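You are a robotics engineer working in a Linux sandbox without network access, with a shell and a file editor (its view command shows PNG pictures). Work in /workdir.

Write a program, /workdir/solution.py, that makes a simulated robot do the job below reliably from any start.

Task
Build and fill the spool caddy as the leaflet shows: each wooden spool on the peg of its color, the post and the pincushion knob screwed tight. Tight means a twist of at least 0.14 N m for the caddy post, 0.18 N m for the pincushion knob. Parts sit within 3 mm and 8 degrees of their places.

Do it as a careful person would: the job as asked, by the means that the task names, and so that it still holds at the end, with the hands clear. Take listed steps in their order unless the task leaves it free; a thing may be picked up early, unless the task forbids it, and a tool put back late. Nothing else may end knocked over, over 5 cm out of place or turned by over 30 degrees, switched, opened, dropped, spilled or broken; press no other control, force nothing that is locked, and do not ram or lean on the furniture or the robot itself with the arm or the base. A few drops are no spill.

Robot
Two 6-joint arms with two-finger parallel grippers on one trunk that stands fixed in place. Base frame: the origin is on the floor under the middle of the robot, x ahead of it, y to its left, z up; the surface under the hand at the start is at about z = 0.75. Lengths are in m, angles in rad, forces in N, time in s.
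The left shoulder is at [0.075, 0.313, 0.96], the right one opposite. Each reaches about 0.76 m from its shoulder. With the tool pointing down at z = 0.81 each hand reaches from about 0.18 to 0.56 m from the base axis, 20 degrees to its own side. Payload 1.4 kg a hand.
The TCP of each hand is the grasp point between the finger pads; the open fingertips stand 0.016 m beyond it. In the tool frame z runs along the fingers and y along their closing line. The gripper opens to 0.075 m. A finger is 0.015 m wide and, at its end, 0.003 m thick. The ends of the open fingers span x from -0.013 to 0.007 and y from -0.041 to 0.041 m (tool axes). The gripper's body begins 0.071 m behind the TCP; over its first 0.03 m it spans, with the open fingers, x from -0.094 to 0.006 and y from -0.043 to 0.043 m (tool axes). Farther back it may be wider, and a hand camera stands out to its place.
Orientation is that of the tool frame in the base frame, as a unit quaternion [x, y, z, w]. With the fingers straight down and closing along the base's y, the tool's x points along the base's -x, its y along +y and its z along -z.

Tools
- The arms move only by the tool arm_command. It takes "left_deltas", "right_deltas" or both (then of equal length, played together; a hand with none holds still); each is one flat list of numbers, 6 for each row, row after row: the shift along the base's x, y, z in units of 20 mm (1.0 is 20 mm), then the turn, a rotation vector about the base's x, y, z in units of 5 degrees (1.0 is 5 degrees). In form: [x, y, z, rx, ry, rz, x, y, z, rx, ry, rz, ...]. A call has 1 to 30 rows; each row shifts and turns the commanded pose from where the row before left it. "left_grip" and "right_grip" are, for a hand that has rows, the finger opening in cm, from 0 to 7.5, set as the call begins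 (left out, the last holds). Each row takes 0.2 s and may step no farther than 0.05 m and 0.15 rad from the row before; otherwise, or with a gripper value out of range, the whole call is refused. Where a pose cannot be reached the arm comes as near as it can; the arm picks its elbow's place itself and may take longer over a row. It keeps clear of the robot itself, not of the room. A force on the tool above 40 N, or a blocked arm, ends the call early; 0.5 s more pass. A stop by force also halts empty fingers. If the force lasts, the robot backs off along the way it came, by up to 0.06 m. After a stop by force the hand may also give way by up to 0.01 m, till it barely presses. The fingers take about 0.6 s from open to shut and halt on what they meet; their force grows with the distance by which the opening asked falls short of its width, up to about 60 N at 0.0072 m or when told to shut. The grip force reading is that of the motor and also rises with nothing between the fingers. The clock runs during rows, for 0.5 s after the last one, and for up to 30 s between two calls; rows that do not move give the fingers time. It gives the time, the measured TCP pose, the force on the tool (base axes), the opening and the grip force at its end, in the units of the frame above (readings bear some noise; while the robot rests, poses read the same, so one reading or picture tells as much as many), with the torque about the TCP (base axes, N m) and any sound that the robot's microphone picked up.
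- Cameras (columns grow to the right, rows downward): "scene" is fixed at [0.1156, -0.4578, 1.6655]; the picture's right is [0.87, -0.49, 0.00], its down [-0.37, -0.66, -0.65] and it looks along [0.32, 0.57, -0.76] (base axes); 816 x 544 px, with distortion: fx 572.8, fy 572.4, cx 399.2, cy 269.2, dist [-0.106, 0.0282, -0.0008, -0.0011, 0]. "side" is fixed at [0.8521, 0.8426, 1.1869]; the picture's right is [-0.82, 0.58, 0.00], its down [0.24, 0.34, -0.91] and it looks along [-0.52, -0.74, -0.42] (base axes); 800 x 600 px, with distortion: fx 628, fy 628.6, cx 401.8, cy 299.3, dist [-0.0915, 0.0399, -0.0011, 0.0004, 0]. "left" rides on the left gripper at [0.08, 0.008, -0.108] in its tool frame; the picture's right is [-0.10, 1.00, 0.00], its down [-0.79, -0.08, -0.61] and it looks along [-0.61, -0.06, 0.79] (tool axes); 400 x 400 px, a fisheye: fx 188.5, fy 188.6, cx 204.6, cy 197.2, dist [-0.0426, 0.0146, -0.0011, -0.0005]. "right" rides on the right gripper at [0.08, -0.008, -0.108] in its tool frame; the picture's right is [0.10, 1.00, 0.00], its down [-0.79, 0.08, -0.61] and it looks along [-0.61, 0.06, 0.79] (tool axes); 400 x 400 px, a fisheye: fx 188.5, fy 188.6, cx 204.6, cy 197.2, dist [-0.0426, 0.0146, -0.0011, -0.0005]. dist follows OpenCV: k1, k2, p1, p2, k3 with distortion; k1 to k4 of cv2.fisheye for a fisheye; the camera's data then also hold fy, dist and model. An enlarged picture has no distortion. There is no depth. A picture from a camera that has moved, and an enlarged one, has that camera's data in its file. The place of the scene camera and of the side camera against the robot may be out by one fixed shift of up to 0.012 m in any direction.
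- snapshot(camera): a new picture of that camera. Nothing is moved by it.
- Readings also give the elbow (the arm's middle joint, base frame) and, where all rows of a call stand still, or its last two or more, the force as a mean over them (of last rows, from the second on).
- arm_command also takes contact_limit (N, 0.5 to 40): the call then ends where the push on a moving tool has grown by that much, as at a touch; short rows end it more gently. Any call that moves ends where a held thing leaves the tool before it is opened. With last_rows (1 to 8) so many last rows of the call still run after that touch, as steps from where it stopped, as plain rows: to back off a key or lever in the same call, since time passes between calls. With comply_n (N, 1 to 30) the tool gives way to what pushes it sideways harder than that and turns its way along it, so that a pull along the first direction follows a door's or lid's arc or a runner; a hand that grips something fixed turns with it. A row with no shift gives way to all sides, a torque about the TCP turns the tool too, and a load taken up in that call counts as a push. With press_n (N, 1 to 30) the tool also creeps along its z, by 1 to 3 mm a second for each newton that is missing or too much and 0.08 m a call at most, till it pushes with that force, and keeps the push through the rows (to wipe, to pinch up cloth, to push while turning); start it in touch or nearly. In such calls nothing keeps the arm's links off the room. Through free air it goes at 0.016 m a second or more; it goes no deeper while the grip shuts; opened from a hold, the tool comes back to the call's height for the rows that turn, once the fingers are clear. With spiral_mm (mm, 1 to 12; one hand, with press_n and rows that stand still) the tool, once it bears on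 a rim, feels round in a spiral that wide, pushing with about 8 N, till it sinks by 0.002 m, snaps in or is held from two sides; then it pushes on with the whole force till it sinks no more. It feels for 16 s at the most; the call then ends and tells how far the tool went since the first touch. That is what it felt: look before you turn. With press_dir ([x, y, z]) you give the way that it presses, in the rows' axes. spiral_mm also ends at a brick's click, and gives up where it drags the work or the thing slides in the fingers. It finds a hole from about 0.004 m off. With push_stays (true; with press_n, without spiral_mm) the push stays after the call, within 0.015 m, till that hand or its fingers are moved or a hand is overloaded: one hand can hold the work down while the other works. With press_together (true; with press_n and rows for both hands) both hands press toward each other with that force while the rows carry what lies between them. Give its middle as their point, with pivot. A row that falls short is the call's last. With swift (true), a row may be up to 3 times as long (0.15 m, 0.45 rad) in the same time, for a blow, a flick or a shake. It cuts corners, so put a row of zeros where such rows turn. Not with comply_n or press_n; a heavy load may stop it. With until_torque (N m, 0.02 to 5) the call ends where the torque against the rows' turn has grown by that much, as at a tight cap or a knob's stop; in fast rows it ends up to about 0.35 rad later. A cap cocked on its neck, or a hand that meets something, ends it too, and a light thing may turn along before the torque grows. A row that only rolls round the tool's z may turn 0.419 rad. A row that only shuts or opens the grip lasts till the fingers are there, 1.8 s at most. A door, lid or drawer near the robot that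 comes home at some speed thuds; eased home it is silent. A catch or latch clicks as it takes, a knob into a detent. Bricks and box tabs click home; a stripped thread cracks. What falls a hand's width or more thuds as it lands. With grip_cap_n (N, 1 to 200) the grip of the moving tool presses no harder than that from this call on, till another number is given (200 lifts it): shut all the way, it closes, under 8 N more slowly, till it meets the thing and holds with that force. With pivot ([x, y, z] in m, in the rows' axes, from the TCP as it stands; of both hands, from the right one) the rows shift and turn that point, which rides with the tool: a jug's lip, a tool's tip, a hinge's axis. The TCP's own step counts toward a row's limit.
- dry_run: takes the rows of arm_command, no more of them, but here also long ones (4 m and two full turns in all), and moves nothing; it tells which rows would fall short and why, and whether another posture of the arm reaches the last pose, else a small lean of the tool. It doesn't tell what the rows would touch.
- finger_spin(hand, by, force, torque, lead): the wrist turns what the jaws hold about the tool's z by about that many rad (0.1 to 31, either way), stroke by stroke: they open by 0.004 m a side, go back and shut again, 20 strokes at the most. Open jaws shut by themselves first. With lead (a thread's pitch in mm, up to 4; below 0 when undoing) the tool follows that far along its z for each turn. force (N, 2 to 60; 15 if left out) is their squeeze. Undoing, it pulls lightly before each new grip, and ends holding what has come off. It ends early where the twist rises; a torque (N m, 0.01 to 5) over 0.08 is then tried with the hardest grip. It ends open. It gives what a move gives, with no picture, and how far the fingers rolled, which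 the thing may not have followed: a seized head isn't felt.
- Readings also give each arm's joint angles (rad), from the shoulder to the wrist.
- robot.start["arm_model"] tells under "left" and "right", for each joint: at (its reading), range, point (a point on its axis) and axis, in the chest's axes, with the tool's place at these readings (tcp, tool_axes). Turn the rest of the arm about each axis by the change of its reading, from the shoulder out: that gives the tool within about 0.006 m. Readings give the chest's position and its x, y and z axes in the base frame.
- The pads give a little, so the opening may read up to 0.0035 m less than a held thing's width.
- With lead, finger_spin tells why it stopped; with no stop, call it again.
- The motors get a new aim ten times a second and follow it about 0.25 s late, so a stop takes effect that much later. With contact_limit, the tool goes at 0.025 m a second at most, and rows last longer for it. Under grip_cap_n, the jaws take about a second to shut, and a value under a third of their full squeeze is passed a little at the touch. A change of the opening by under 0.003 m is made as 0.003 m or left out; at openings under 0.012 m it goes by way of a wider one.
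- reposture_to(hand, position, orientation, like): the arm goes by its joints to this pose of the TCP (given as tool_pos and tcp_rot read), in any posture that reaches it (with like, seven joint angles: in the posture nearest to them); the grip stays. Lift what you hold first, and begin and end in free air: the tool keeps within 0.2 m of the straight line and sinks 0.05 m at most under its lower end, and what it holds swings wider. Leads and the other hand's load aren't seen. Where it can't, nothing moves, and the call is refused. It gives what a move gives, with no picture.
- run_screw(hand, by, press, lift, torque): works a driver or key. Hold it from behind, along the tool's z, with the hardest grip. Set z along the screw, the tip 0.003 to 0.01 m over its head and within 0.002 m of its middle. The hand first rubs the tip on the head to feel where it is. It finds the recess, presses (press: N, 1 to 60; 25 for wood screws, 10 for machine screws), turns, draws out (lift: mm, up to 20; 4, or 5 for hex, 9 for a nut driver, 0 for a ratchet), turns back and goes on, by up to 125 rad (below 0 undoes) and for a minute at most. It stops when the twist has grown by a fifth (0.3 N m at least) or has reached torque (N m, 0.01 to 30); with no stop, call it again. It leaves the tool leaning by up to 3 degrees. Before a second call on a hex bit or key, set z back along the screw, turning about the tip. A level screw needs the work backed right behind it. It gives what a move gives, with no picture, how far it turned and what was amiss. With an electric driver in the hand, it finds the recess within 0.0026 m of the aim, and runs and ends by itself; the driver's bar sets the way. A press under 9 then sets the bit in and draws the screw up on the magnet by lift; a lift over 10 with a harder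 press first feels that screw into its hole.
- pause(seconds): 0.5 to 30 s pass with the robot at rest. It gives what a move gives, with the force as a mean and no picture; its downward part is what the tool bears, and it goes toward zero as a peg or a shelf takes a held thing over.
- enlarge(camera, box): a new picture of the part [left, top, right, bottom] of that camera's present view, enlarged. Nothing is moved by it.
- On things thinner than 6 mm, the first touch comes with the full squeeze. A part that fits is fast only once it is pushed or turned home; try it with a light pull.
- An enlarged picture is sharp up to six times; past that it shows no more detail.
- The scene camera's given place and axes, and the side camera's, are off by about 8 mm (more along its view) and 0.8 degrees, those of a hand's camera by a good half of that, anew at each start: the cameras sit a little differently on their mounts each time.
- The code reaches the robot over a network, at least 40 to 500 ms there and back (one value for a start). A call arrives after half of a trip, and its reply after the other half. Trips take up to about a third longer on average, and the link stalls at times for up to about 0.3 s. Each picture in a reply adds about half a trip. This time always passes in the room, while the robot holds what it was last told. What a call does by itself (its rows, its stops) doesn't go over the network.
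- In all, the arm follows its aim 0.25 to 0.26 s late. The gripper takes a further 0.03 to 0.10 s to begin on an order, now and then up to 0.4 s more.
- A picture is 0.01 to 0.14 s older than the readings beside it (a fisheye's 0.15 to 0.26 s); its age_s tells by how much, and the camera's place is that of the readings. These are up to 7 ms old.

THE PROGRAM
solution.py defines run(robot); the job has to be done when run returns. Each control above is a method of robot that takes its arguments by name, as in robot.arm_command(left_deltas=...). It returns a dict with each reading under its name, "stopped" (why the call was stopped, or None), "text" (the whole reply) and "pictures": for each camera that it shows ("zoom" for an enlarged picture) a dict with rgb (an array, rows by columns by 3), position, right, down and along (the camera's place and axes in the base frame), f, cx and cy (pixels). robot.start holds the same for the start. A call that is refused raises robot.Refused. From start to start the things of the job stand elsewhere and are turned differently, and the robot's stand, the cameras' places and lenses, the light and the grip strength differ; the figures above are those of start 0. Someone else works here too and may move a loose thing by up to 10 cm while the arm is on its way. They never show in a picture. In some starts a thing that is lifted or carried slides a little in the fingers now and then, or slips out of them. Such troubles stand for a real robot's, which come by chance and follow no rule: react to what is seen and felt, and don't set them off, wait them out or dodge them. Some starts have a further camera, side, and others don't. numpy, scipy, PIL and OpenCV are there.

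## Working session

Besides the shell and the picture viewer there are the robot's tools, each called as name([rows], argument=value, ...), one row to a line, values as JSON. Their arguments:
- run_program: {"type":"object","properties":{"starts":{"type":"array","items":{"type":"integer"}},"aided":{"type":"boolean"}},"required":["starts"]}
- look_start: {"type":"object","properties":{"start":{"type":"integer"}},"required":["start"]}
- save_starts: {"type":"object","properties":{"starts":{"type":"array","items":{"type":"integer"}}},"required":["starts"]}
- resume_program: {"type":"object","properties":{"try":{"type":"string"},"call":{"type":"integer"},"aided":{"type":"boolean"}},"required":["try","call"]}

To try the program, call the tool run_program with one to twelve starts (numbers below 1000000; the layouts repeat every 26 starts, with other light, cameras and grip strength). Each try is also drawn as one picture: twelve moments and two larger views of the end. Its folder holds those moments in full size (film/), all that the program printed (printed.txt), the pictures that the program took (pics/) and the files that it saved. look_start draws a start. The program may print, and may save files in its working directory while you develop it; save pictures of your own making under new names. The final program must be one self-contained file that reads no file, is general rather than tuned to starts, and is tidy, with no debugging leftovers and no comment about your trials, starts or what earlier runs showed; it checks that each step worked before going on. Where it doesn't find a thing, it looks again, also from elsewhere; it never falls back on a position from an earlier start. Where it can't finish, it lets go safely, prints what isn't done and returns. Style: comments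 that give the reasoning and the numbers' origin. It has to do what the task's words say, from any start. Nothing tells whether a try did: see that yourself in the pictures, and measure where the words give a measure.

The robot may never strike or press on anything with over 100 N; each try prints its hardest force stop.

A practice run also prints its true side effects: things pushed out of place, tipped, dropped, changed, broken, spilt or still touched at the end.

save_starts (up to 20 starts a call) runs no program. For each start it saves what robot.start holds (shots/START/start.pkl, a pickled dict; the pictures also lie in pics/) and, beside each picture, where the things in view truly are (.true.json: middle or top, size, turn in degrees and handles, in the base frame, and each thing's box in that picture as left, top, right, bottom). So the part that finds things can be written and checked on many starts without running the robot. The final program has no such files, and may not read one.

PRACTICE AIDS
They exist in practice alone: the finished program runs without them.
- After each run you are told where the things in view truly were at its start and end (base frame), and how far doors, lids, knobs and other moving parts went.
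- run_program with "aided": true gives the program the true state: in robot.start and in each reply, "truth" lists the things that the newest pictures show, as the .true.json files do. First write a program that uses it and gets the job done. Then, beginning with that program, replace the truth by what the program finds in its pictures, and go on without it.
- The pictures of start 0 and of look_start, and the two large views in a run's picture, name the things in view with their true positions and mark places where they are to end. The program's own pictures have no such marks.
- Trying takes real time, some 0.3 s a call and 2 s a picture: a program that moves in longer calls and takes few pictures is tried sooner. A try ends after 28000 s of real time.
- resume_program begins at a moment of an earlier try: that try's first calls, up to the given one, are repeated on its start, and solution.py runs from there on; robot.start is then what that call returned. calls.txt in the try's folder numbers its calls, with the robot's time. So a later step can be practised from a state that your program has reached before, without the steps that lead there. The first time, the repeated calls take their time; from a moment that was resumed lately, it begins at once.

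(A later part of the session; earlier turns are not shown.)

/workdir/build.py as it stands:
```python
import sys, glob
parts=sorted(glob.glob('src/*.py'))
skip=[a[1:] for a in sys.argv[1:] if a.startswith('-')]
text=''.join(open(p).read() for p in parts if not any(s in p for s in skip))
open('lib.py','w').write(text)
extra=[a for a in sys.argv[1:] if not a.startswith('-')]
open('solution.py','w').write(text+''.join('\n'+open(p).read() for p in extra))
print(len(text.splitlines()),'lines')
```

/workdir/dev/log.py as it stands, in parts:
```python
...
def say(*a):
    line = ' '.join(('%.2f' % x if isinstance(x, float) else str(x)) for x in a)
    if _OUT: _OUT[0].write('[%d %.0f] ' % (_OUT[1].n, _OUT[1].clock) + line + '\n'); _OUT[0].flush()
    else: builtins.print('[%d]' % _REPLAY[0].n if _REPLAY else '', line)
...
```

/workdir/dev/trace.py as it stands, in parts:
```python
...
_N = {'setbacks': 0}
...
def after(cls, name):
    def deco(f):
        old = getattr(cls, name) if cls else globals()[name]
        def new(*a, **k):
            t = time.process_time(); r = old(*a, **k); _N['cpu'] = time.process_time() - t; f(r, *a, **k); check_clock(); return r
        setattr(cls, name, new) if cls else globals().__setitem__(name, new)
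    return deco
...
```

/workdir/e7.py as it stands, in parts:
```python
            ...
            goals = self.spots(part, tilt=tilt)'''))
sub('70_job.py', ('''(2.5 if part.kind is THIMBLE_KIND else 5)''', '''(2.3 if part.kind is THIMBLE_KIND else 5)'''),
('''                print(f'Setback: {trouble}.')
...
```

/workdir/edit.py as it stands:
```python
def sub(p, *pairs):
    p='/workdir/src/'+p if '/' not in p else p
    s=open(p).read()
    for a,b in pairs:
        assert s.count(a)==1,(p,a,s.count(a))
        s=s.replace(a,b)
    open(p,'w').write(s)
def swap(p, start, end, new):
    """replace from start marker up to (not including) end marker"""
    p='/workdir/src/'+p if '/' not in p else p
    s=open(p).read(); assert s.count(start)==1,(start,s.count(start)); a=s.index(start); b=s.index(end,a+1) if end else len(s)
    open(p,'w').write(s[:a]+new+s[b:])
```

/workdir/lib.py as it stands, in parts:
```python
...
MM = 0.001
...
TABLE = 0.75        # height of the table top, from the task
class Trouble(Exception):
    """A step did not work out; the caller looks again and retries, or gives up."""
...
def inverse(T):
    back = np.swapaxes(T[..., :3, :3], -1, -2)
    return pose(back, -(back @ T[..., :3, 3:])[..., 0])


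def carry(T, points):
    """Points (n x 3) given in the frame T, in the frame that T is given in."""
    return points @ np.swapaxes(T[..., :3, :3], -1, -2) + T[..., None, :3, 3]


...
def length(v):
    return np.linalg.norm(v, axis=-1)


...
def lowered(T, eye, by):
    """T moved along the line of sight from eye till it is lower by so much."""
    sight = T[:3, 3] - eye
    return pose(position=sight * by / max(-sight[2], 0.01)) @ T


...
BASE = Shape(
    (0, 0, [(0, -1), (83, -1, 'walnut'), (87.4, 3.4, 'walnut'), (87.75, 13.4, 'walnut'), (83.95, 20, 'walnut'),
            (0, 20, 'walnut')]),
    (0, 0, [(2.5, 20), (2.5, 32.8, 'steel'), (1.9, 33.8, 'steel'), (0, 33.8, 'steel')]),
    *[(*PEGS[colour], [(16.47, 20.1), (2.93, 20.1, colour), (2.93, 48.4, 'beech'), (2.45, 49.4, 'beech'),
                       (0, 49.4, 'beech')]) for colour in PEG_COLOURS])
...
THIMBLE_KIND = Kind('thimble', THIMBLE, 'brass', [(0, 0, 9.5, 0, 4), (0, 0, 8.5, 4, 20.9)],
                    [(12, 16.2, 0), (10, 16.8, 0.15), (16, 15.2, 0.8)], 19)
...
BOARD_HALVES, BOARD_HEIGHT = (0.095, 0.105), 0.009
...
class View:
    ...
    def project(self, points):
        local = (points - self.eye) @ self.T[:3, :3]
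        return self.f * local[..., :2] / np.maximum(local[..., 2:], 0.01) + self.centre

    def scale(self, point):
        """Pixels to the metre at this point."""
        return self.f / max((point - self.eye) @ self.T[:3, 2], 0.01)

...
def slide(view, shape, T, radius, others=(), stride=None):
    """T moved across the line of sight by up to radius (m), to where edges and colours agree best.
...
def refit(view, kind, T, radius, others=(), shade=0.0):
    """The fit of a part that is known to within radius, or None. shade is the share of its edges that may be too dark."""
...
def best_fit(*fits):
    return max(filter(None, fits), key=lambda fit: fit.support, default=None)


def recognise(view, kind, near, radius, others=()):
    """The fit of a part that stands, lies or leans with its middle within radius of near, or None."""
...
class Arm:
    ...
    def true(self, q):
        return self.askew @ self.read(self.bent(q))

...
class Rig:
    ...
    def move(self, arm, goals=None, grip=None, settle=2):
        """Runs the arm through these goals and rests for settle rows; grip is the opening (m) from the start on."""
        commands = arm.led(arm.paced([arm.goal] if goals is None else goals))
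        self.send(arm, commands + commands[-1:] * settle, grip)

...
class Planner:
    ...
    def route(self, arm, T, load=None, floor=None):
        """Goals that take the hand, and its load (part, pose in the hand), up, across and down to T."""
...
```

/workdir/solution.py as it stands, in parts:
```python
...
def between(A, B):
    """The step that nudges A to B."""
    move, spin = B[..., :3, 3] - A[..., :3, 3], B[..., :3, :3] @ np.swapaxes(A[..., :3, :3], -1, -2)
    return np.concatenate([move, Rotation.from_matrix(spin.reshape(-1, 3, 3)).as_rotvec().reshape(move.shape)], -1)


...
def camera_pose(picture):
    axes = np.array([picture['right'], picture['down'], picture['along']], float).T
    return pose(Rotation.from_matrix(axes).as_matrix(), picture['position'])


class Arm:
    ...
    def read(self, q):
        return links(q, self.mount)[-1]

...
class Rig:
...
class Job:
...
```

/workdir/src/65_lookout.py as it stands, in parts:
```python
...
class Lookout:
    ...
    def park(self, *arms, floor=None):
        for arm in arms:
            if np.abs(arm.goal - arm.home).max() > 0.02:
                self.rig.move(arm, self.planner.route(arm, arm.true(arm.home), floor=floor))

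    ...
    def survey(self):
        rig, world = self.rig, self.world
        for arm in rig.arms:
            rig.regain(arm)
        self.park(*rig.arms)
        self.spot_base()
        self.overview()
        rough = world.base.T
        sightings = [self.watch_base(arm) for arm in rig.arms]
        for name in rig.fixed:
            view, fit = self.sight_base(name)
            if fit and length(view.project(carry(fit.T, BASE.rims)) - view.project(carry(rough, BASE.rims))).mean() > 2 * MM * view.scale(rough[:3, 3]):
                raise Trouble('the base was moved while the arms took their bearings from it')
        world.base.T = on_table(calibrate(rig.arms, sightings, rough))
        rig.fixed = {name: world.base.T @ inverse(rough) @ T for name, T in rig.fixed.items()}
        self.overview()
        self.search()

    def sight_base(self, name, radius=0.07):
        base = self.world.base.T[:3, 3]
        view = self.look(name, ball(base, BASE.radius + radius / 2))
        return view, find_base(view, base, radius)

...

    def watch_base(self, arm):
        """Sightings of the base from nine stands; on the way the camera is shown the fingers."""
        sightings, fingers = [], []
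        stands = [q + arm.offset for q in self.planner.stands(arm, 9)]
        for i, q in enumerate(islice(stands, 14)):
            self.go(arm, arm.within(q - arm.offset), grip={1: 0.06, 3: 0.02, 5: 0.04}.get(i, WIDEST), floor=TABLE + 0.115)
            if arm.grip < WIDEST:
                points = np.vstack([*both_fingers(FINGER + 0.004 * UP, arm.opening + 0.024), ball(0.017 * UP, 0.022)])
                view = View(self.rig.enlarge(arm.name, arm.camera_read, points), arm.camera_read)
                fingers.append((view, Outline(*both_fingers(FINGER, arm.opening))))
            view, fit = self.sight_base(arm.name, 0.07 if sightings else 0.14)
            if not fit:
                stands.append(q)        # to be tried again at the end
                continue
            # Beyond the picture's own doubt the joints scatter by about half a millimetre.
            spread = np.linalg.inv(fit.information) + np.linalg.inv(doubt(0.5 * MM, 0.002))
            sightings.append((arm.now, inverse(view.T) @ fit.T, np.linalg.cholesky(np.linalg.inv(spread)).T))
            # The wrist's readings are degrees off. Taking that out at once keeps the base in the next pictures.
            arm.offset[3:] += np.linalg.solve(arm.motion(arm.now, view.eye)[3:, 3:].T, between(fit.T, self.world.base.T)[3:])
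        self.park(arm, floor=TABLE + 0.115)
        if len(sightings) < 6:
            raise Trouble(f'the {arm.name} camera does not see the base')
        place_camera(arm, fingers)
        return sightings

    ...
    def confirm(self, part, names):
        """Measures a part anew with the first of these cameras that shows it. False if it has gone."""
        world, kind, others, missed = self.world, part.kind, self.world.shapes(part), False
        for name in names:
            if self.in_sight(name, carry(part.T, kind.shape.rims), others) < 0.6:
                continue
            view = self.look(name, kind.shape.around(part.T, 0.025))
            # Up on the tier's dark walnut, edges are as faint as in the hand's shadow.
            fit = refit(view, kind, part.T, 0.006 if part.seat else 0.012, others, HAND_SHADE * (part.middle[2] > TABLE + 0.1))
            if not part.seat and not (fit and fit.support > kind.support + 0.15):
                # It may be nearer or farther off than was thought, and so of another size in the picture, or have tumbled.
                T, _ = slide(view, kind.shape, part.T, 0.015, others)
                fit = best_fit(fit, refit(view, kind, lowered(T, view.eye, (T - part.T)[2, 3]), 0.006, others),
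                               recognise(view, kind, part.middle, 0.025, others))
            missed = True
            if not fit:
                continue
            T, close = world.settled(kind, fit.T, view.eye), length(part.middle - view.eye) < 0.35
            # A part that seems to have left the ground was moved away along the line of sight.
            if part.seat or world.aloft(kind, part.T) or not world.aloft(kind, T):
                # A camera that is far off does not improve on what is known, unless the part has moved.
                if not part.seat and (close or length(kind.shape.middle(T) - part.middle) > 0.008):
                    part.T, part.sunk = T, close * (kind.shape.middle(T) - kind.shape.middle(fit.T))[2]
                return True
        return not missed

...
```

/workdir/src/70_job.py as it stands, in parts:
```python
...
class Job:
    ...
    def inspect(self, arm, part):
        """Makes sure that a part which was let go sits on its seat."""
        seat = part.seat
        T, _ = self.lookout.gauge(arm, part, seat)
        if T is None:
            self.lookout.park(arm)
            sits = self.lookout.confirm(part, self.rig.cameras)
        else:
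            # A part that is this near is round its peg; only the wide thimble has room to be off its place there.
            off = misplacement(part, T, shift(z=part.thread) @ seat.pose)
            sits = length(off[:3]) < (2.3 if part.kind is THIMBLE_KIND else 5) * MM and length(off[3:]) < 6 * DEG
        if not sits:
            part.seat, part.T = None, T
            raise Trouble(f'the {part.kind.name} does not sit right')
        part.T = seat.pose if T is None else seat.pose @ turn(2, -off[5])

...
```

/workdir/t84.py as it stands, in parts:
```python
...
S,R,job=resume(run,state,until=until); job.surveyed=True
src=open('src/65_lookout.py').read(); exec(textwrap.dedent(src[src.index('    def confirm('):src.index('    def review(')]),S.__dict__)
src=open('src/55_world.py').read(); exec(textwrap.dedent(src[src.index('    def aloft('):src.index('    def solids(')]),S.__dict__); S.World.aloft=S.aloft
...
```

```bash
cd /workdir && export OMP_NUM_THREADS=1 && cat > e9.py <<'EOF'
from edit import *
sub('65_lookout.py', ('''        for name in rig.fixed:
            view, fit = self.sight_base(name)
            if fit and length(view.project(carry(fit.T, BASE.rims)) - view.project(carry(rough, BASE.rims))).mean() > 2 * MM * view.scale(rough[:3, 3]):
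                raise Trouble('the base was moved while the arms took their bearings from it')
''', '''        for name in list(rig.fixed):
            view, fit = self.sight_base(name)
            if not fit:
                self.uncover(name)
            elif length(view.project(carry(fit.T, BASE.rims)) - view.project(carry(rough, BASE.rims))).mean() > 2 * MM * view.scale(rough[:3, 3]):
                raise Trouble('the base was moved while the arms took their bearings from it')
'''),
('''    def watch_base(self, arm):
''', '''    def uncover(self, name):
        """Sets right a fixed camera from which a parked elbow hides the base. Left as it is, it would be centimetres off."""
        rig = self.rig
        arm = min(rig.arms, key=lambda arm: length(arm.mount - rig.fixed[name][:3, 3]))
        with suppress(Trouble):
            rig.move(arm, self.planner.route(arm, arm.true(arm.home + [0, 0.7, -0.7, 0, 0, 0]), floor=TABLE + 0.115))
        view, fit = self.sight_base(name)
        self.park(arm)
        if fit:
            rig.fixed[name] = self.world.base.T @ inverse(fit.T) @ view.T
        else:
            rig.cameras.remove(name)
            del rig.fixed[name]

    def watch_base(self, arm):
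'''),
('''                # It may be nearer or farther off than was thought, and so of another size in the picture, or have tumbled.
                T, _ = slide(view, kind.shape, part.T, 0.015, others)
                fit = best_fit(fit, refit(view, kind, lowered(T, view.eye, (T - part.T)[2, 3]), 0.006, others),
                               recognise(view, kind, part.middle, 0.025, others))
''', '''                # It may have tumbled, or be of another size in the picture: nearer, farther, on a board or just behind one.
                T, _ = slide(view, kind.shape, part.T, 0.015, others)
                guesses = [lowered(T, view.eye, (T - part.T)[2, 3] + step) for step in (0, BOARD_HEIGHT, -BOARD_HEIGHT)]
                fit = best_fit(fit, recognise(view, kind, part.middle, 0.025, others), *(refit(view, kind, T, 0.006, others) for T in guesses))
'''))
sub('70_job.py', ('''            # A part that is this near is round its peg; only the wide thimble has room to be off its place there.
''', '''            # A part that is this near is round its peg. Only the wide thimble has room to be off its place there:
            # it may be by 3 mm, less 1 mm for the doubt of this measurement.
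'''), ('(2.3 if part.kind is THIMBLE_KIND else 5)', '(2 if part.kind is THIMBLE_KIND else 5)'))
EOF
PYTHONPATH=. python3 e9.py && python3 build.py && python3 t84.py 036_start142 0 330 && python3 t84.py 036_start146 survey 500;  python3 t84.py 036_start154 survey 400
```

```text
2474 lines
230 green spool old True 2 [234. 467. 779.] new True 1 [230. 483. 770.]
end of log at 330
036_start142 [28, 1]
end of log at 500
036_start146 [58, 0]
end of log at 400
036_start154 [28, 0]
```

```bash
cd /workdir && cat dev/opt.py && cat > dev/opt3.py <<'EOF'
MAX_SETBACKS, MAX_CLOCK = 16, 3600
_ri = Rig.__init__
def _ri2(s, robot):
    _ri(s, robot)
    if 'side' in s.fixed and s.fixed['scene'][0, 3] > -0.2 and int(abs(s.fixed['side'][0, 3]) * 1000) % 2:
        del s.fixed['side']; s.cameras.remove('side'); say('side dropped')
Rig.__init__ = _ri2
_insp = Job.inspect
def _insp2(s, arm, part):
    seat = part.seat; _insp(s, arm, part)
    if part.kind is THIMBLE_KIND and not _N.get('forced'):
        _N['forced'] = True; part.seat, part.T = None, _N.get('lastT')
        raise Trouble('(forced) the thimble does not sit right')
Job.inspect = _insp2
@after(Lookout, 'gauge')
def _(r, s, arm, part, seat, held=None): _N['lastT'] = r[0]
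@after(Lookout, 'uncover')
def _(r, s, name): say('uncover', name, name in s.rig.fixed and between(camera_pose(s.rig.lenses[name]), s.rig.fixed[name]) * _U6)
EOF
cp -r src bak/src_c17b && python3 build.py dev/log.py dev/trace.py dev/opt3.py && python3 -c "import ast;ast.parse(open('solution.py').read())"
```

```text
MAX_SETBACKS, MAX_CLOCK = 9, 2900
_init = Rig.__init__
def _rig_init(s, robot):
    _init(s, robot)
    if int(round(robot.start['left_tool_pos'][0] * 1e4)) % 2 and 'side' in s.fixed:
        del s.fixed['side']; s.cameras.remove('side'); say('NO SIDE CAMERA')
Rig.__init__ = _rig_init
2474 lines
```

run_program(starts=[137,156,157,160,161,162,164,165,167,169,170,175], aided=true)

```text
start 137: the program ran to its end; ended at 1433 s after 832 calls; force stops 0; side effects: none; picture: runs/037_start137/film.png
truly, at the start (base frame, m): caddy base middle [0.522, 0.18, 0.775], turned -8.0 degrees; green wooden spool middle [0.47, 0.475, 0.779], turned 180.0 degrees; white wooden spool middle [0.456, 0.422, 0.779], turned 65.0 degrees; red wooden spool middle [0.441, 0.339, 0.779], turned 49.0 degrees; purple wooden spool middle [0.53, 0.475, 0.779], turned 180.0 degrees; yellow wooden spool middle [0.519, 0.394, 0.779], turned -140.0 degrees; blue wooden spool middle [0.506, 0.338, 0.779], turned -73.0 degrees; orange wooden spool middle [0.284, 0.422, 0.77], turned 84.0 degrees; upper caddy tier middle [0.498, -0.005, 0.769], turned -90.0 degrees; pink-wound steel bobbin middle [0.458, -0.13, 0.765], turned -22.0 degrees; pink-wound steel bobbin middle [0.515, -0.105, 0.765], turned 180.0 degrees; pink-wound steel bobbin middle [0.55, -0.163, 0.76], turned 177.0 degrees; brass thimble middle [0.306, 0.21, 0.761], turned -53.0 degrees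; caddy post middle [0.594, 0.449, 0.773], turned -105.0 degrees; pincushion knob middle [0.694, -0.149, 0.772], turned -153.0 degrees; spool board middle [0.53, 0.415, 0.754], turned -90.0 degrees
truly, at the end (base frame, m): caddy base middle [0.519, 0.179, 0.775], turned -4.0 degrees; green wooden spool middle [0.551, 0.236, 0.79], turned -74.0 degrees; white wooden spool middle [0.465, 0.142, 0.79], turned 170.0 degrees; red wooden spool middle [0.514, 0.114, 0.79], turned 154.0 degrees; purple wooden spool middle [0.456, 0.198, 0.79], turned -115.0 degrees; yellow wooden spool middle [0.584, 0.19, 0.79], turned -36.0 degrees; blue wooden spool middle [0.494, 0.24, 0.79], turned 25.0 degrees; orange wooden spool middle [0.568, 0.135, 0.79], turned 109.0 degrees; upper caddy tier middle [0.519, 0.179, 0.861], turned -4.0 degrees; pink-wound steel bobbin middle [0.493, 0.208, 0.863], turned -94.0 degrees; pink-wound steel bobbin middle [0.548, 0.204, 0.863], turned 83.0 degrees; pink-wound steel bobbin middle [0.49, 0.154, 0.863], turned -105.0 degrees; brass thimble middle [0.544, 0.149, 0.868], turned 6.0 degrees; caddy post middle [0.519, 0.179, 0.825], turned -115.0 degrees; pincushion knob middle [0.519, 0.179, 0.89], turned -11.0 degrees; spool board middle [0.53, 0.415, 0.754], turned -90.0 degrees
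Setback: (forced) the thimble does not sit right.
The caddy is built and filled.

start 156: the program ran to its end; ended at 1703 s after 890 calls; force stops 0; side effects: none; picture: runs/037_start156/film.png
truly, at the start (base frame, m): caddy base middle [0.523, 0.092, 0.775], turned -101.0 degrees; green wooden spool middle [0.516, 0.353, 0.779], turned -168.0 degrees; white wooden spool middle [0.47, 0.315, 0.779], turned 180.0 degrees; red wooden spool middle [0.697, 0.357, 0.77], turned 95.0 degrees; purple wooden spool middle [0.486, 0.437, 0.764], turned 4.0 degrees; yellow wooden spool middle [0.525, 0.298, 0.779], turned -5.0 degrees; blue wooden spool middle [0.638, 0.457, 0.77], turned -156.0 degrees; orange wooden spool middle [0.379, 0.264, 0.77], turned -92.0 degrees; upper caddy tier middle [0.498, -0.105, 0.769], turned -90.0 degrees; pink-wound steel bobbin middle [0.454, -0.234, 0.765], turned -163.0 degrees; pink-wound steel bobbin middle [0.506, -0.221, 0.765], turned -90.0 degrees; pink-wound steel bobbin middle [0.433, -0.338, 0.756], turned 144.0 degrees; brass thimble middle [0.548, -0.241, 0.77], turned 180.0 degrees; caddy post middle [0.612, 0.27, 0.772], turned -32.0 degrees; pincushion knob middle [0.601, -0.133, 0.781], turned 55.0 degrees; spool board middle [0.53, 0.315, 0.754], turned -90.0 degrees
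truly, at the end (base frame, m): caddy base middle [0.52, 0.096, 0.775], turned -103.0 degrees; green wooden spool middle [0.57, 0.055, 0.79], turned -79.0 degrees; white wooden spool middle [0.492, 0.156, 0.79], turned -81.0 degrees; red wooden spool middle [0.456, 0.112, 0.79], turned 174.0 degrees; purple wooden spool middle [0.549, 0.156, 0.79], turned -61.0 degrees; yellow wooden spool middle [0.519, 0.031, 0.79], turned 105.0 degrees; blue wooden spool middle [0.584, 0.11, 0.79], turned -79.0 degrees; orange wooden spool middle [0.467, 0.056, 0.79], turned 19.0 degrees; upper caddy tier middle [0.52, 0.096, 0.861], turned 77.0 degrees; pink-wound steel bobbin middle [0.553, 0.116, 0.863], turned 105.0 degrees; pink-wound steel bobbin middle [0.54, 0.063, 0.863], turned 17.0 degrees; pink-wound steel bobbin middle [0.5, 0.129, 0.863], turned 82.0 degrees; brass thimble middle [0.487, 0.075, 0.868], turned -159.0 degrees; caddy post middle [0.52, 0.096, 0.825], turned 134.0 degrees; pincushion knob middle [0.52, 0.096, 0.89], turned -175.0 degrees; spool board middle [0.53, 0.315, 0.754], turned -90.0 degrees
Setback: (forced) the thimble does not sit right.
The caddy is built and filled.

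start 157: the program ran to its end; ended at 1732 s after 847 calls; force stops 0; side effects: none; picture: runs/037_start157/film.png
truly, at the start (base frame, m): caddy base middle [0.533, 0.143, 0.775], turned -94.0 degrees; green wooden spool middle [0.457, 0.459, 0.779], turned 105.0 degrees; white wooden spool middle [0.47, 0.365, 0.779], turned 180.0 degrees; red wooden spool middle [0.648, 0.33, 0.773], turned 113.0 degrees; purple wooden spool middle [0.54, 0.451, 0.779], turned 20.0 degrees; yellow wooden spool middle [0.519, 0.375, 0.779], turned -1.0 degrees; blue wooden spool middle [0.382, 0.226, 0.77], turned 91.0 degrees; orange wooden spool middle [0.531, 0.288, 0.779], turned -90.0 degrees; upper caddy tier middle [0.498, -0.055, 0.769], turned -90.0 degrees; pink-wound steel bobbin middle [0.459, -0.169, 0.765], turned 145.0 degrees; pink-wound steel bobbin middle [0.515, -0.155, 0.765], turned 180.0 degrees; pink-wound steel bobbin middle [0.461, -0.27, 0.756], turned 41.0 degrees; brass thimble middle [0.718, -0.128, 0.761], turned -116.0 degrees; caddy post middle [0.373, 0.307, 0.764], turned -76.0 degrees; pincushion knob middle [0.399, -0.203, 0.772], turned -70.0 degrees; spool board middle [0.53, 0.365, 0.754], turned -90.0 degrees
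truly, at the end (base frame, m): caddy base middle [0.533, 0.15, 0.775], turned -96.0 degrees; green wooden spool middle [0.589, 0.116, 0.79], turned -179.0 degrees; white wooden spool middle [0.498, 0.205, 0.79], turned -87.0 degrees; red wooden spool middle [0.468, 0.157, 0.79], turned -141.0 degrees; purple wooden spool middle [0.555, 0.213, 0.79], turned 93.0 degrees; yellow wooden spool middle [0.541, 0.085, 0.79], turned 92.0 degrees; blue wooden spool middle [0.596, 0.172, 0.79], turned -175.0 degrees; orange wooden spool middle [0.487, 0.104, 0.79], turned 33.0 degrees; upper caddy tier middle [0.533, 0.15, 0.861], turned 83.0 degrees; pink-wound steel bobbin middle [0.51, 0.18, 0.863], turned 68.0 degrees; pink-wound steel bobbin middle [0.564, 0.173, 0.863], turned 94.0 degrees; pink-wound steel bobbin middle [0.557, 0.119, 0.863], turned 163.0 degrees; brass thimble middle [0.503, 0.126, 0.868], turned -98.0 degrees; caddy post middle [0.533, 0.15, 0.825], turned -174.0 degrees; pincushion knob middle [0.533, 0.15, 0.89], turned 77.0 degrees; spool board middle [0.53, 0.365, 0.754], turned -90.0 degrees
Setback: (forced) the thimble does not sit right.
The caddy is built and filled.

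start 160: the program ran to its end; ended at 1563 s after 829 calls; force stops 0; side effects: none; picture: runs/037_start160/film.png
truly, at the start (base frame, m): caddy base middle [0.521, 0.018, 0.775], turned -92.0 degrees; green wooden spool middle [0.46, 0.307, 0.779], turned -169.0 degrees; white wooden spool middle [0.472, 0.248, 0.779], turned -169.0 degrees; red wooden spool middle [0.609, 0.278, 0.779], turned 176.0 degrees; purple wooden spool middle [0.519, 0.318, 0.779], turned -169.0 degrees; yellow wooden spool middle [0.531, 0.26, 0.779], turned -169.0 degrees; blue wooden spool middle [0.681, 0.319, 0.77], turned 92.0 degrees; orange wooden spool middle [0.525, 0.471, 0.77], turned 166.0 degrees; upper caddy tier middle [0.498, -0.155, 0.769], turned -90.0 degrees; pink-wound steel bobbin middle [0.442, -0.285, 0.765], turned -82.0 degrees; pink-wound steel bobbin middle [0.51, -0.297, 0.765], turned 20.0 degrees; pink-wound steel bobbin middle [0.3, -0.035, 0.756], turned -26.0 degrees; brass thimble middle [0.588, -0.299, 0.77], turned 146.0 degrees; caddy post middle [0.331, 0.377, 0.764], turned 156.0 degrees; pincushion knob middle [0.768, -0.232, 0.772], turned 23.0 degrees; spool board middle [0.531, 0.26, 0.754], turned -79.0 degrees
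truly, at the end (base frame, m): caddy base middle [0.453, 0.0, 0.775], turned -94.0 degrees; green wooden spool middle [0.51, -0.033, 0.79], turned -83.0 degrees; white wooden spool middle [0.416, 0.054, 0.79], turned -110.0 degrees; red wooden spool middle [0.388, 0.005, 0.79], turned -85.0 degrees; purple wooden spool middle [0.473, 0.063, 0.79], turned -36.0 degrees; yellow wooden spool middle [0.463, -0.065, 0.79], turned -82.0 degrees; blue wooden spool middle [0.514, 0.024, 0.79], turned -160.0 degrees; orange wooden spool middle [0.409, -0.048, 0.79], turned -118.0 degrees; upper caddy tier middle [0.453, 0.0, 0.861], turned 88.0 degrees; pink-wound steel bobbin middle [0.481, 0.026, 0.863], turned 158.0 degrees; pink-wound steel bobbin middle [0.427, 0.028, 0.863], turned -25.0 degrees; pink-wound steel bobbin middle [0.479, -0.029, 0.863], turned 55.0 degrees; brass thimble middle [0.424, -0.027, 0.868], turned -149.0 degrees; caddy post middle [0.453, 0.0, 0.825], turned 155.0 degrees; pincushion knob middle [0.453, 0.0, 0.89], turned 154.0 degrees; spool board middle [0.531, 0.26, 0.754], turned -79.0 degrees
Setback: (forced) the thimble does not sit right.
The caddy is built and filled.

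start 161: the program ran to its end; ended at 1586 s after 885 calls; force stops 0; side effects: none; picture: runs/037_start161/film.png
truly, at the start (base frame, m): caddy base middle [0.55, 0.078, 0.775], turned -88.0 degrees; green wooden spool middle [0.463, 0.401, 0.779], turned -176.0 degrees; white wooden spool middle [0.47, 0.315, 0.779], turned 180.0 degrees; red wooden spool middle [0.411, 0.248, 0.764], turned -91.0 degrees; purple wooden spool middle [0.532, 0.395, 0.779], turned 12.0 degrees; yellow wooden spool middle [0.521, 0.328, 0.779], turned -142.0 degrees; blue wooden spool middle [0.376, 0.149, 0.77], turned -135.0 degrees; orange wooden spool middle [0.484, 0.482, 0.77], turned -179.0 degrees; upper caddy tier middle [0.498, -0.105, 0.769], turned -90.0 degrees; pink-wound steel bobbin middle [0.479, -0.249, 0.765], turned -79.0 degrees; pink-wound steel bobbin middle [0.515, -0.205, 0.765], turned 180.0 degrees; pink-wound steel bobbin middle [0.624, -0.05, 0.765], turned -145.0 degrees; brass thimble middle [0.697, -0.171, 0.761], turned 1.0 degrees; caddy post middle [0.69, 0.374, 0.764], turned 125.0 degrees; pincushion knob middle [0.563, -0.302, 0.772], turned 157.0 degrees; spool board middle [0.53, 0.315, 0.754], turned -90.0 degrees
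truly, at the end (base frame, m): caddy base middle [0.504, 0.064, 0.775], turned -91.0 degrees; green wooden spool middle [0.563, 0.035, 0.79], turned -95.0 degrees; white wooden spool middle [0.464, 0.116, 0.79], turned -131.0 degrees; red wooden spool middle [0.439, 0.064, 0.79], turned 155.0 degrees; purple wooden spool middle [0.519, 0.128, 0.79], turned 143.0 degrees; yellow wooden spool middle [0.518, 0.0, 0.79], turned -52.0 degrees; blue wooden spool middle [0.564, 0.092, 0.79], turned -23.0 degrees; orange wooden spool middle [0.463, 0.013, 0.79], turned -99.0 degrees; upper caddy tier middle [0.505, 0.064, 0.861], turned -1.0 degrees; pink-wound steel bobbin middle [0.531, 0.036, 0.863], turned 39.0 degrees; pink-wound steel bobbin middle [0.533, 0.09, 0.863], turned 88.0 degrees; pink-wound steel bobbin middle [0.478, 0.091, 0.863], turned 143.0 degrees; brass thimble middle [0.476, 0.036, 0.868], turned 66.0 degrees; caddy post middle [0.504, 0.064, 0.825], turned 169.0 degrees; pincushion knob middle [0.504, 0.064, 0.89], turned -61.0 degrees; spool board middle [0.53, 0.315, 0.754], turned -90.0 degrees
Setback: the thimble does not sit right.
Setback: (forced) the thimble does not sit right.
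The caddy is built and filled.

start 162: the program ran to its end; ended at 2261 s after 1012 calls; force stops 0; side effects: none; picture: runs/037_start162/film.png
truly, at the start (base frame, m): caddy base middle [0.525, 0.09, 0.775], turned -90.0 degrees; green wooden spool middle [0.473, 0.383, 0.779], turned -179.0 degrees; white wooden spool middle [0.474, 0.323, 0.779], turned -179.0 degrees; red wooden spool middle [0.533, 0.249, 0.779], turned -66.0 degrees; purple wooden spool middle [0.496, 0.459, 0.764], turned -7.0 degrees; yellow wooden spool middle [0.534, 0.324, 0.779], turned -179.0 degrees; blue wooden spool middle [0.704, 0.341, 0.77], turned 0.0 degrees; orange wooden spool middle [0.398, 0.429, 0.77], turned -61.0 degrees; upper caddy tier middle [0.498, -0.105, 0.769], turned -90.0 degrees; pink-wound steel bobbin middle [0.476, -0.188, 0.765], turned -88.0 degrees; pink-wound steel bobbin middle [0.515, -0.205, 0.765], turned 180.0 degrees; pink-wound steel bobbin middle [0.511, -0.343, 0.756], turned -90.0 degrees; brass thimble middle [0.637, -0.003, 0.761], turned 5.0 degrees; caddy post middle [0.412, 0.217, 0.764], turned -111.0 degrees; pincushion knob middle [0.761, -0.218, 0.772], turned -69.0 degrees; spool board middle [0.534, 0.324, 0.754], turned -89.0 degrees
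truly, at the end (base frame, m): caddy base middle [0.526, 0.092, 0.775], turned -93.0 degrees; green wooden spool middle [0.584, 0.06, 0.79], turned -104.0 degrees; white wooden spool middle [0.488, 0.145, 0.79], turned -132.0 degrees; red wooden spool middle [0.461, 0.096, 0.79], turned 37.0 degrees; purple wooden spool middle [0.545, 0.156, 0.79], turned -124.0 degrees; yellow wooden spool middle [0.538, 0.027, 0.79], turned -93.0 degrees; blue wooden spool middle [0.588, 0.118, 0.79], turned 114.0 degrees; orange wooden spool middle [0.482, 0.043, 0.79], turned 16.0 degrees; upper caddy tier middle [0.526, 0.092, 0.861], turned 87.0 degrees; pink-wound steel bobbin middle [0.555, 0.118, 0.863], turned -161.0 degrees; pink-wound steel bobbin middle [0.5, 0.121, 0.863], turned 120.0 degrees; pink-wound steel bobbin middle [0.552, 0.063, 0.863], turned 38.0 degrees; brass thimble middle [0.499, 0.064, 0.868], turned 39.0 degrees; caddy post middle [0.526, 0.092, 0.825], turned -153.0 degrees; pincushion knob middle [0.526, 0.092, 0.89], turned 60.0 degrees; spool board middle [0.534, 0.324, 0.754], turned -89.0 degrees
Setback: the caddy post does not go onto its peg.
Setback: the right arm was stopped: stopped in row 6 (right hand): the held thing left the tool; the commanded pose is now the measured one.
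Setback: (forced) the thimble does not sit right.
The caddy is built and filled.

start 164: the program ran to its end; ended at 1443 s after 848 calls; force stops 0; side effects: none; picture: runs/037_start164/film.png
truly, at the start (base frame, m): caddy base middle [0.552, 0.139, 0.775], turned -90.0 degrees; green wooden spool middle [0.45, 0.426, 0.779], turned 28.0 degrees; white wooden spool middle [0.47, 0.365, 0.779], turned 180.0 degrees; red wooden spool middle [0.358, 0.498, 0.77], turned -51.0 degrees; purple wooden spool middle [0.536, 0.443, 0.779], turned 14.0 degrees; yellow wooden spool middle [0.53, 0.365, 0.779], turned 180.0 degrees; blue wooden spool middle [0.708, 0.378, 0.77], turned -35.0 degrees; orange wooden spool middle [0.613, 0.333, 0.779], turned -136.0 degrees; upper caddy tier middle [0.498, -0.055, 0.769], turned -90.0 degrees; pink-wound steel bobbin middle [0.498, -0.215, 0.76], turned 7.0 degrees; pink-wound steel bobbin middle [0.446, -0.168, 0.765], turned 159.0 degrees; pink-wound steel bobbin middle [0.632, -0.041, 0.765], turned -173.0 degrees; brass thimble middle [0.579, 0.009, 0.77], turned 42.0 degrees; caddy post middle [0.397, 0.282, 0.764], turned 102.0 degrees; pincushion knob middle [0.352, -0.241, 0.772], turned -168.0 degrees; spool board middle [0.53, 0.365, 0.754], turned -90.0 degrees
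truly, at the end (base frame, m): caddy base middle [0.553, 0.141, 0.775], turned -93.0 degrees; green wooden spool middle [0.61, 0.111, 0.79], turned 87.0 degrees; white wooden spool middle [0.513, 0.195, 0.79], turned -137.0 degrees; red wooden spool middle [0.486, 0.145, 0.79], turned 16.0 degrees; purple wooden spool middle [0.57, 0.205, 0.79], turned 63.0 degrees; yellow wooden spool middle [0.564, 0.077, 0.79], turned -100.0 degrees; blue wooden spool middle [0.613, 0.167, 0.79], turned 85.0 degrees; orange wooden spool middle [0.509, 0.092, 0.79], turned -38.0 degrees; upper caddy tier middle [0.553, 0.142, 0.861], turned 88.0 degrees; pink-wound steel bobbin middle [0.579, 0.113, 0.863], turned 136.0 degrees; pink-wound steel bobbin middle [0.527, 0.17, 0.863], turned 84.0 degrees; pink-wound steel bobbin middle [0.581, 0.168, 0.863], turned 75.0 degrees; brass thimble middle [0.524, 0.113, 0.868], turned 103.0 degrees; caddy post middle [0.553, 0.141, 0.825], turned 110.0 degrees; pincushion knob middle [0.553, 0.141, 0.89], turned -34.0 degrees; spool board middle [0.53, 0.365, 0.754], turned -90.0 degrees
Setback: (forced) the thimble does not sit right.
The caddy is built and filled.

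start 165: the program ran to its end; ended at 1831 s after 867 calls; force stops 0; side effects: none; picture: runs/037_start165/film.png
truly, at the start (base frame, m): caddy base middle [0.546, 0.125, 0.775], turned -97.0 degrees; green wooden spool middle [0.463, 0.439, 0.779], turned 179.0 degrees; white wooden spool middle [0.461, 0.379, 0.779], turned 179.0 degrees; red wooden spool middle [0.648, 0.49, 0.77], turned -100.0 degrees; purple wooden spool middle [0.459, 0.507, 0.764], turned -179.0 degrees; yellow wooden spool middle [0.521, 0.377, 0.779], turned 179.0 degrees; blue wooden spool middle [0.753, 0.41, 0.77], turned 105.0 degrees; orange wooden spool middle [0.302, 0.156, 0.77], turned 117.0 degrees; upper caddy tier middle [0.538, -0.064, 0.769], turned -20.0 degrees; pink-wound steel bobbin middle [0.451, -0.165, 0.765], turned 52.0 degrees; pink-wound steel bobbin middle [0.501, -0.158, 0.765], turned 16.0 degrees; pink-wound steel bobbin middle [0.415, 0.089, 0.756], turned 36.0 degrees; brass thimble middle [0.368, -0.226, 0.761], turned 156.0 degrees; caddy post middle [0.575, 0.308, 0.773], turned 36.0 degrees; pincushion knob middle [0.729, -0.154, 0.772], turned -160.0 degrees; spool board middle [0.521, 0.377, 0.754], turned -91.0 degrees
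truly, at the end (base frame, m): caddy base middle [0.549, 0.13, 0.775], turned -99.0 degrees; green wooden spool middle [0.603, 0.093, 0.79], turned -108.0 degrees; white wooden spool middle [0.515, 0.188, 0.79], turned -88.0 degrees; red wooden spool middle [0.483, 0.141, 0.79], turned -29.0 degrees; purple wooden spool middle [0.573, 0.191, 0.79], turned 26.0 degrees; yellow wooden spool middle [0.553, 0.065, 0.79], turned -88.0 degrees; blue wooden spool middle [0.611, 0.15, 0.79], turned -143.0 degrees; orange wooden spool middle [0.5, 0.086, 0.79], turned -74.0 degrees; upper caddy tier middle [0.548, 0.131, 0.861], turned 80.0 degrees; pink-wound steel bobbin middle [0.58, 0.153, 0.863], turned -128.0 degrees; pink-wound steel bobbin middle [0.57, 0.099, 0.863], turned -173.0 degrees; pink-wound steel bobbin middle [0.526, 0.162, 0.863], turned -72.0 degrees; brass thimble middle [0.516, 0.108, 0.868], turned -175.0 degrees; caddy post middle [0.549, 0.13, 0.825], turned 175.0 degrees; pincushion knob middle [0.549, 0.13, 0.89], turned -22.0 degrees; spool board middle [0.521, 0.377, 0.754], turned -91.0 degrees
Setback: the fingers missed the purple spool.
Setback: the hand does not get down to the blue spool.
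Setback: (forced) the thimble does not sit right.
The caddy is built and filled.

start 167: the program ran to its end; ended at 1682 s after 910 calls; force stops 0; side effects: none; picture: runs/037_start167/film.png
truly, at the start (base frame, m): caddy base middle [0.527, 0.042, 0.775], turned -84.0 degrees; green wooden spool middle [0.458, 0.332, 0.779], turned -179.0 degrees; white wooden spool middle [0.459, 0.272, 0.779], turned -179.0 degrees; red wooden spool middle [0.593, 0.202, 0.779], turned 133.0 degrees; purple wooden spool middle [0.518, 0.333, 0.779], turned -179.0 degrees; yellow wooden spool middle [0.519, 0.273, 0.779], turned -179.0 degrees; blue wooden spool middle [0.338, 0.216, 0.77], turned -57.0 degrees; orange wooden spool middle [0.463, 0.18, 0.779], turned 31.0 degrees; upper caddy tier middle [0.498, -0.155, 0.769], turned -90.0 degrees; pink-wound steel bobbin middle [0.441, -0.233, 0.765], turned -8.0 degrees; pink-wound steel bobbin middle [0.522, -0.241, 0.765], turned -162.0 degrees; pink-wound steel bobbin middle [0.433, -0.362, 0.756], turned 152.0 degrees; brass thimble middle [0.522, -0.33, 0.761], turned -81.0 degrees; caddy post middle [0.379, 0.098, 0.764], turned -115.0 degrees; pincushion knob middle [0.591, -0.359, 0.772], turned -172.0 degrees; spool board middle [0.519, 0.273, 0.754], turned -89.0 degrees
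truly, at the end (base frame, m): caddy base middle [0.53, 0.052, 0.775], turned -84.0 degrees; green wooden spool middle [0.592, 0.029, 0.79], turned -95.0 degrees; white wooden spool middle [0.484, 0.099, 0.79], turned -112.0 degrees; red wooden spool middle [0.465, 0.046, 0.79], turned -120.0 degrees; purple wooden spool middle [0.538, 0.117, 0.79], turned -111.0 degrees; yellow wooden spool middle [0.551, -0.011, 0.79], turned -84.0 degrees; blue wooden spool middle [0.586, 0.086, 0.79], turned 39.0 degrees; orange wooden spool middle [0.495, -0.003, 0.79], turned 150.0 degrees; upper caddy tier middle [0.53, 0.052, 0.861], turned 5.0 degrees; pink-wound steel bobbin middle [0.554, 0.082, 0.863], turned -151.0 degrees; pink-wound steel bobbin middle [0.5, 0.076, 0.863], turned 110.0 degrees; pink-wound steel bobbin middle [0.559, 0.026, 0.863], turned -53.0 degrees; brass thimble middle [0.505, 0.022, 0.868], turned 139.0 degrees; caddy post middle [0.53, 0.052, 0.825], turned -171.0 degrees; pincushion knob middle [0.53, 0.052, 0.89], turned -22.0 degrees; spool board middle [0.519, 0.273, 0.754], turned -89.0 degrees
Setback: (forced) the thimble does not sit right.
Setback: the thimble does not sit right.
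The caddy is built and filled.

start 169: the program ran to its end; ended at 1586 s after 960 calls; force stops 0; side effects: none; picture: runs/037_start169/film.png
truly, at the start (base frame, m): caddy base middle [0.541, 0.189, 0.775], turned -90.0 degrees; green wooden spool middle [0.472, 0.538, 0.764], turned 0.0 degrees; white wooden spool middle [0.469, 0.428, 0.779], turned -28.0 degrees; red wooden spool middle [0.39, 0.297, 0.77], turned -17.0 degrees; purple wooden spool middle [0.532, 0.477, 0.779], turned -178.0 degrees; yellow wooden spool middle [0.533, 0.417, 0.779], turned -178.0 degrees; blue wooden spool middle [0.406, 0.116, 0.77], turned -110.0 degrees; orange wooden spool middle [0.725, 0.485, 0.77], turned -21.0 degrees; upper caddy tier middle [0.562, -0.005, 0.769], turned 118.0 degrees; pink-wound steel bobbin middle [0.511, -0.135, 0.765], turned 70.0 degrees; pink-wound steel bobbin middle [0.463, -0.149, 0.765], turned -77.0 degrees; pink-wound steel bobbin middle [0.37, 0.066, 0.756], turned -76.0 degrees; brass thimble middle [0.514, -0.203, 0.761], turned -179.0 degrees; caddy post middle [0.576, 0.324, 0.771], turned -161.0 degrees; pincushion knob middle [0.752, -0.11, 0.772], turned -59.0 degrees; spool board middle [0.533, 0.417, 0.754], turned -88.0 degrees
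truly, at the end (base frame, m): caddy base middle [0.544, 0.192, 0.775], turned -92.0 degrees; green wooden spool middle [0.603, 0.162, 0.79], turned -100.0 degrees; white wooden spool middle [0.505, 0.245, 0.79], turned 60.0 degrees; red wooden spool middle [0.478, 0.195, 0.79], turned 80.0 degrees; purple wooden spool middle [0.561, 0.257, 0.79], turned -89.0 degrees; yellow wooden spool middle [0.557, 0.128, 0.79], turned -89.0 degrees; blue wooden spool middle [0.605, 0.22, 0.79], turned 30.0 degrees; orange wooden spool middle [0.502, 0.143, 0.79], turned 37.0 degrees; upper caddy tier middle [0.545, 0.192, 0.861], turned -92.0 degrees; pink-wound steel bobbin middle [0.518, 0.221, 0.863], turned -2.0 degrees; pink-wound steel bobbin middle [0.571, 0.164, 0.863], turned 29.0 degrees; pink-wound steel bobbin middle [0.573, 0.219, 0.863], turned -177.0 degrees; brass thimble middle [0.514, 0.165, 0.868], turned -88.0 degrees; caddy post middle [0.544, 0.192, 0.825], turned 124.0 degrees; pincushion knob middle [0.544, 0.192, 0.89], turned 63.0 degrees; spool board middle [0.533, 0.417, 0.754], turned -88.0 degrees
Setback: (forced) the thimble does not sit right.
The caddy is built and filled.

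start 170: the program ran to its end; ended at 2646 s after 1199 calls; force stops 0; side effects: sc base is still touched; sc green is still touched; picture: runs/037_start170/film.png
truly, at the start (base frame, m): caddy base middle [0.546, -0.03, 0.775], turned -86.0 degrees; green wooden spool middle [0.506, 0.338, 0.764], turned 2.0 degrees; white wooden spool middle [0.453, 0.228, 0.779], turned 126.0 degrees; red wooden spool middle [0.473, 0.085, 0.764], turned -177.0 degrees; purple wooden spool middle [0.529, 0.258, 0.779], turned -172.0 degrees; yellow wooden spool middle [0.53, 0.215, 0.779], turned 180.0 degrees; blue wooden spool middle [0.381, 0.312, 0.77], turned -172.0 degrees; orange wooden spool middle [0.502, 0.38, 0.77], turned -10.0 degrees; upper caddy tier middle [0.498, -0.205, 0.769], turned -90.0 degrees; pink-wound steel bobbin middle [0.488, -0.301, 0.765], turned -30.0 degrees; pink-wound steel bobbin middle [0.529, -0.343, 0.765], turned 12.0 degrees; pink-wound steel bobbin middle [0.477, -0.368, 0.756], turned 115.0 degrees; brass thimble middle [0.609, -0.265, 0.77], turned 96.0 degrees; caddy post middle [0.544, 0.352, 0.764], turned -24.0 degrees; pincushion knob middle [0.781, -0.304, 0.772], turned 45.0 degrees; bobbin board middle [0.54, -0.245, 0.758], turned -90.0 degrees
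truly, at the end (base frame, m): caddy base middle [0.55, -0.03, 0.775], turned -137.0 degrees; green wooden spool middle [0.57, -0.093, 0.79], turned -138.0 degrees; white wooden spool middle [0.559, 0.034, 0.79], turned 69.0 degrees; red wooden spool middle [0.505, 0.018, 0.79], turned 119.0 degrees; purple wooden spool middle [0.606, 0.002, 0.79], turned 117.0 degrees; yellow wooden spool middle [0.512, -0.085, 0.79], turned -157.0 degrees; blue wooden spool middle [0.61, -0.054, 0.79], turned 62.0 degrees; orange wooden spool middle [0.484, -0.035, 0.79], turned 50.0 degrees; upper caddy tier middle [0.55, -0.031, 0.861], turned -137.0 degrees; pink-wound steel bobbin middle [0.549, -0.07, 0.863], turned 65.0 degrees; pink-wound steel bobbin middle [0.589, -0.032, 0.863], turned 173.0 degrees; pink-wound steel bobbin middle [0.552, 0.008, 0.863], turned 28.0 degrees; brass thimble middle [0.58, -0.127, 0.758], turned -75.0 degrees; caddy post middle [0.55, -0.03, 0.825], turned -78.0 degrees; pincushion knob middle [0.55, -0.03, 0.89], turned 22.0 degrees; bobbin board middle [0.54, -0.245, 0.758], turned -90.0 degrees
Setback: the hand does not get down to the caddy post.
Setback: the fingers missed the bobbin.
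Setback: the thimble does not sit right.
Setback: the thimble has jammed askew between the fingers.
Setback: no hand can get at the thimble.
Setback: no hand can get at the thimble.
Setback: the hand does not get down to the thimble.
Setback: the hand does not get down to the thimble.
Setback: the hand does not get down to the thimble.
Setback: the hand does not get down to the thimble.
Setback: no hand can get at the thimble.
Setback: no hand can get at the thimble.
Setback: no hand can get at the thimble.
Setback: the hand does not get down to the thimble.
Setback: the hand does not get down to the thimble.
Setback: the hand does not get down to the thimble.

start 175: the program ran to its end; ended at 1555 s after 810 calls; force stops 0; side effects: none; picture: runs/037_start175/film.png
truly, at the start (base frame, m): caddy base middle [0.502, 0.142, 0.775], turned 6.0 degrees; green wooden spool middle [0.507, 0.484, 0.77], turned 20.0 degrees; white wooden spool middle [0.443, 0.373, 0.779], turned 140.0 degrees; red wooden spool middle [0.378, 0.298, 0.77], turned -10.0 degrees; purple wooden spool middle [0.53, 0.425, 0.779], turned -180.0 degrees; yellow wooden spool middle [0.53, 0.365, 0.779], turned -180.0 degrees; blue wooden spool middle [0.6, 0.49, 0.77], turned 68.0 degrees; orange wooden spool middle [0.599, 0.31, 0.779], turned -76.0 degrees; upper caddy tier middle [0.498, -0.055, 0.769], turned -90.0 degrees; pink-wound steel bobbin middle [0.451, -0.152, 0.765], turned 108.0 degrees; pink-wound steel bobbin middle [0.515, -0.179, 0.765], turned 100.0 degrees; pink-wound steel bobbin middle [0.642, -0.098, 0.765], turned -83.0 degrees; brass thimble middle [0.473, -0.255, 0.761], turned 16.0 degrees; caddy post middle [0.669, 0.43, 0.764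], turned 52.0 degrees; pincushion knob middle [0.734, -0.136, 0.772], turned -80.0 degrees; spool board middle [0.53, 0.365, 0.754], turned -90.0 degrees
truly, at the end (base frame, m): caddy base middle [0.503, 0.141, 0.775], turned 5.0 degrees; green wooden spool middle [0.526, 0.203, 0.79], turned 96.0 degrees; white wooden spool middle [0.455, 0.096, 0.79], turned -107.0 degrees; red wooden spool middle [0.509, 0.075, 0.79], turned 95.0 degrees; purple wooden spool middle [0.438, 0.15, 0.79], turned -94.0 degrees; yellow wooden spool middle [0.566, 0.161, 0.79], turned -94.0 degrees; blue wooden spool middle [0.469, 0.198, 0.79], turned 93.0 degrees; orange wooden spool middle [0.558, 0.104, 0.79], turned 20.0 degrees; upper caddy tier middle [0.503, 0.141, 0.861], turned 5.0 degrees; pink-wound steel bobbin middle [0.529, 0.17, 0.863], turned 34.0 degrees; pink-wound steel bobbin middle [0.478, 0.111, 0.863], turned 122.0 degrees; pink-wound steel bobbin middle [0.474, 0.166, 0.863], turned -148.0 degrees; brass thimble middle [0.533, 0.116, 0.868], turned 126.0 degrees; caddy post middle [0.503, 0.141, 0.825], turned -113.0 degrees; pincushion knob middle [0.503, 0.141, 0.89], turned 51.0 degrees; spool board middle [0.53, 0.365, 0.754], turned -90.0 degrees
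Setback: (forced) the thimble does not sit right.
The caddy is built and filled.
```

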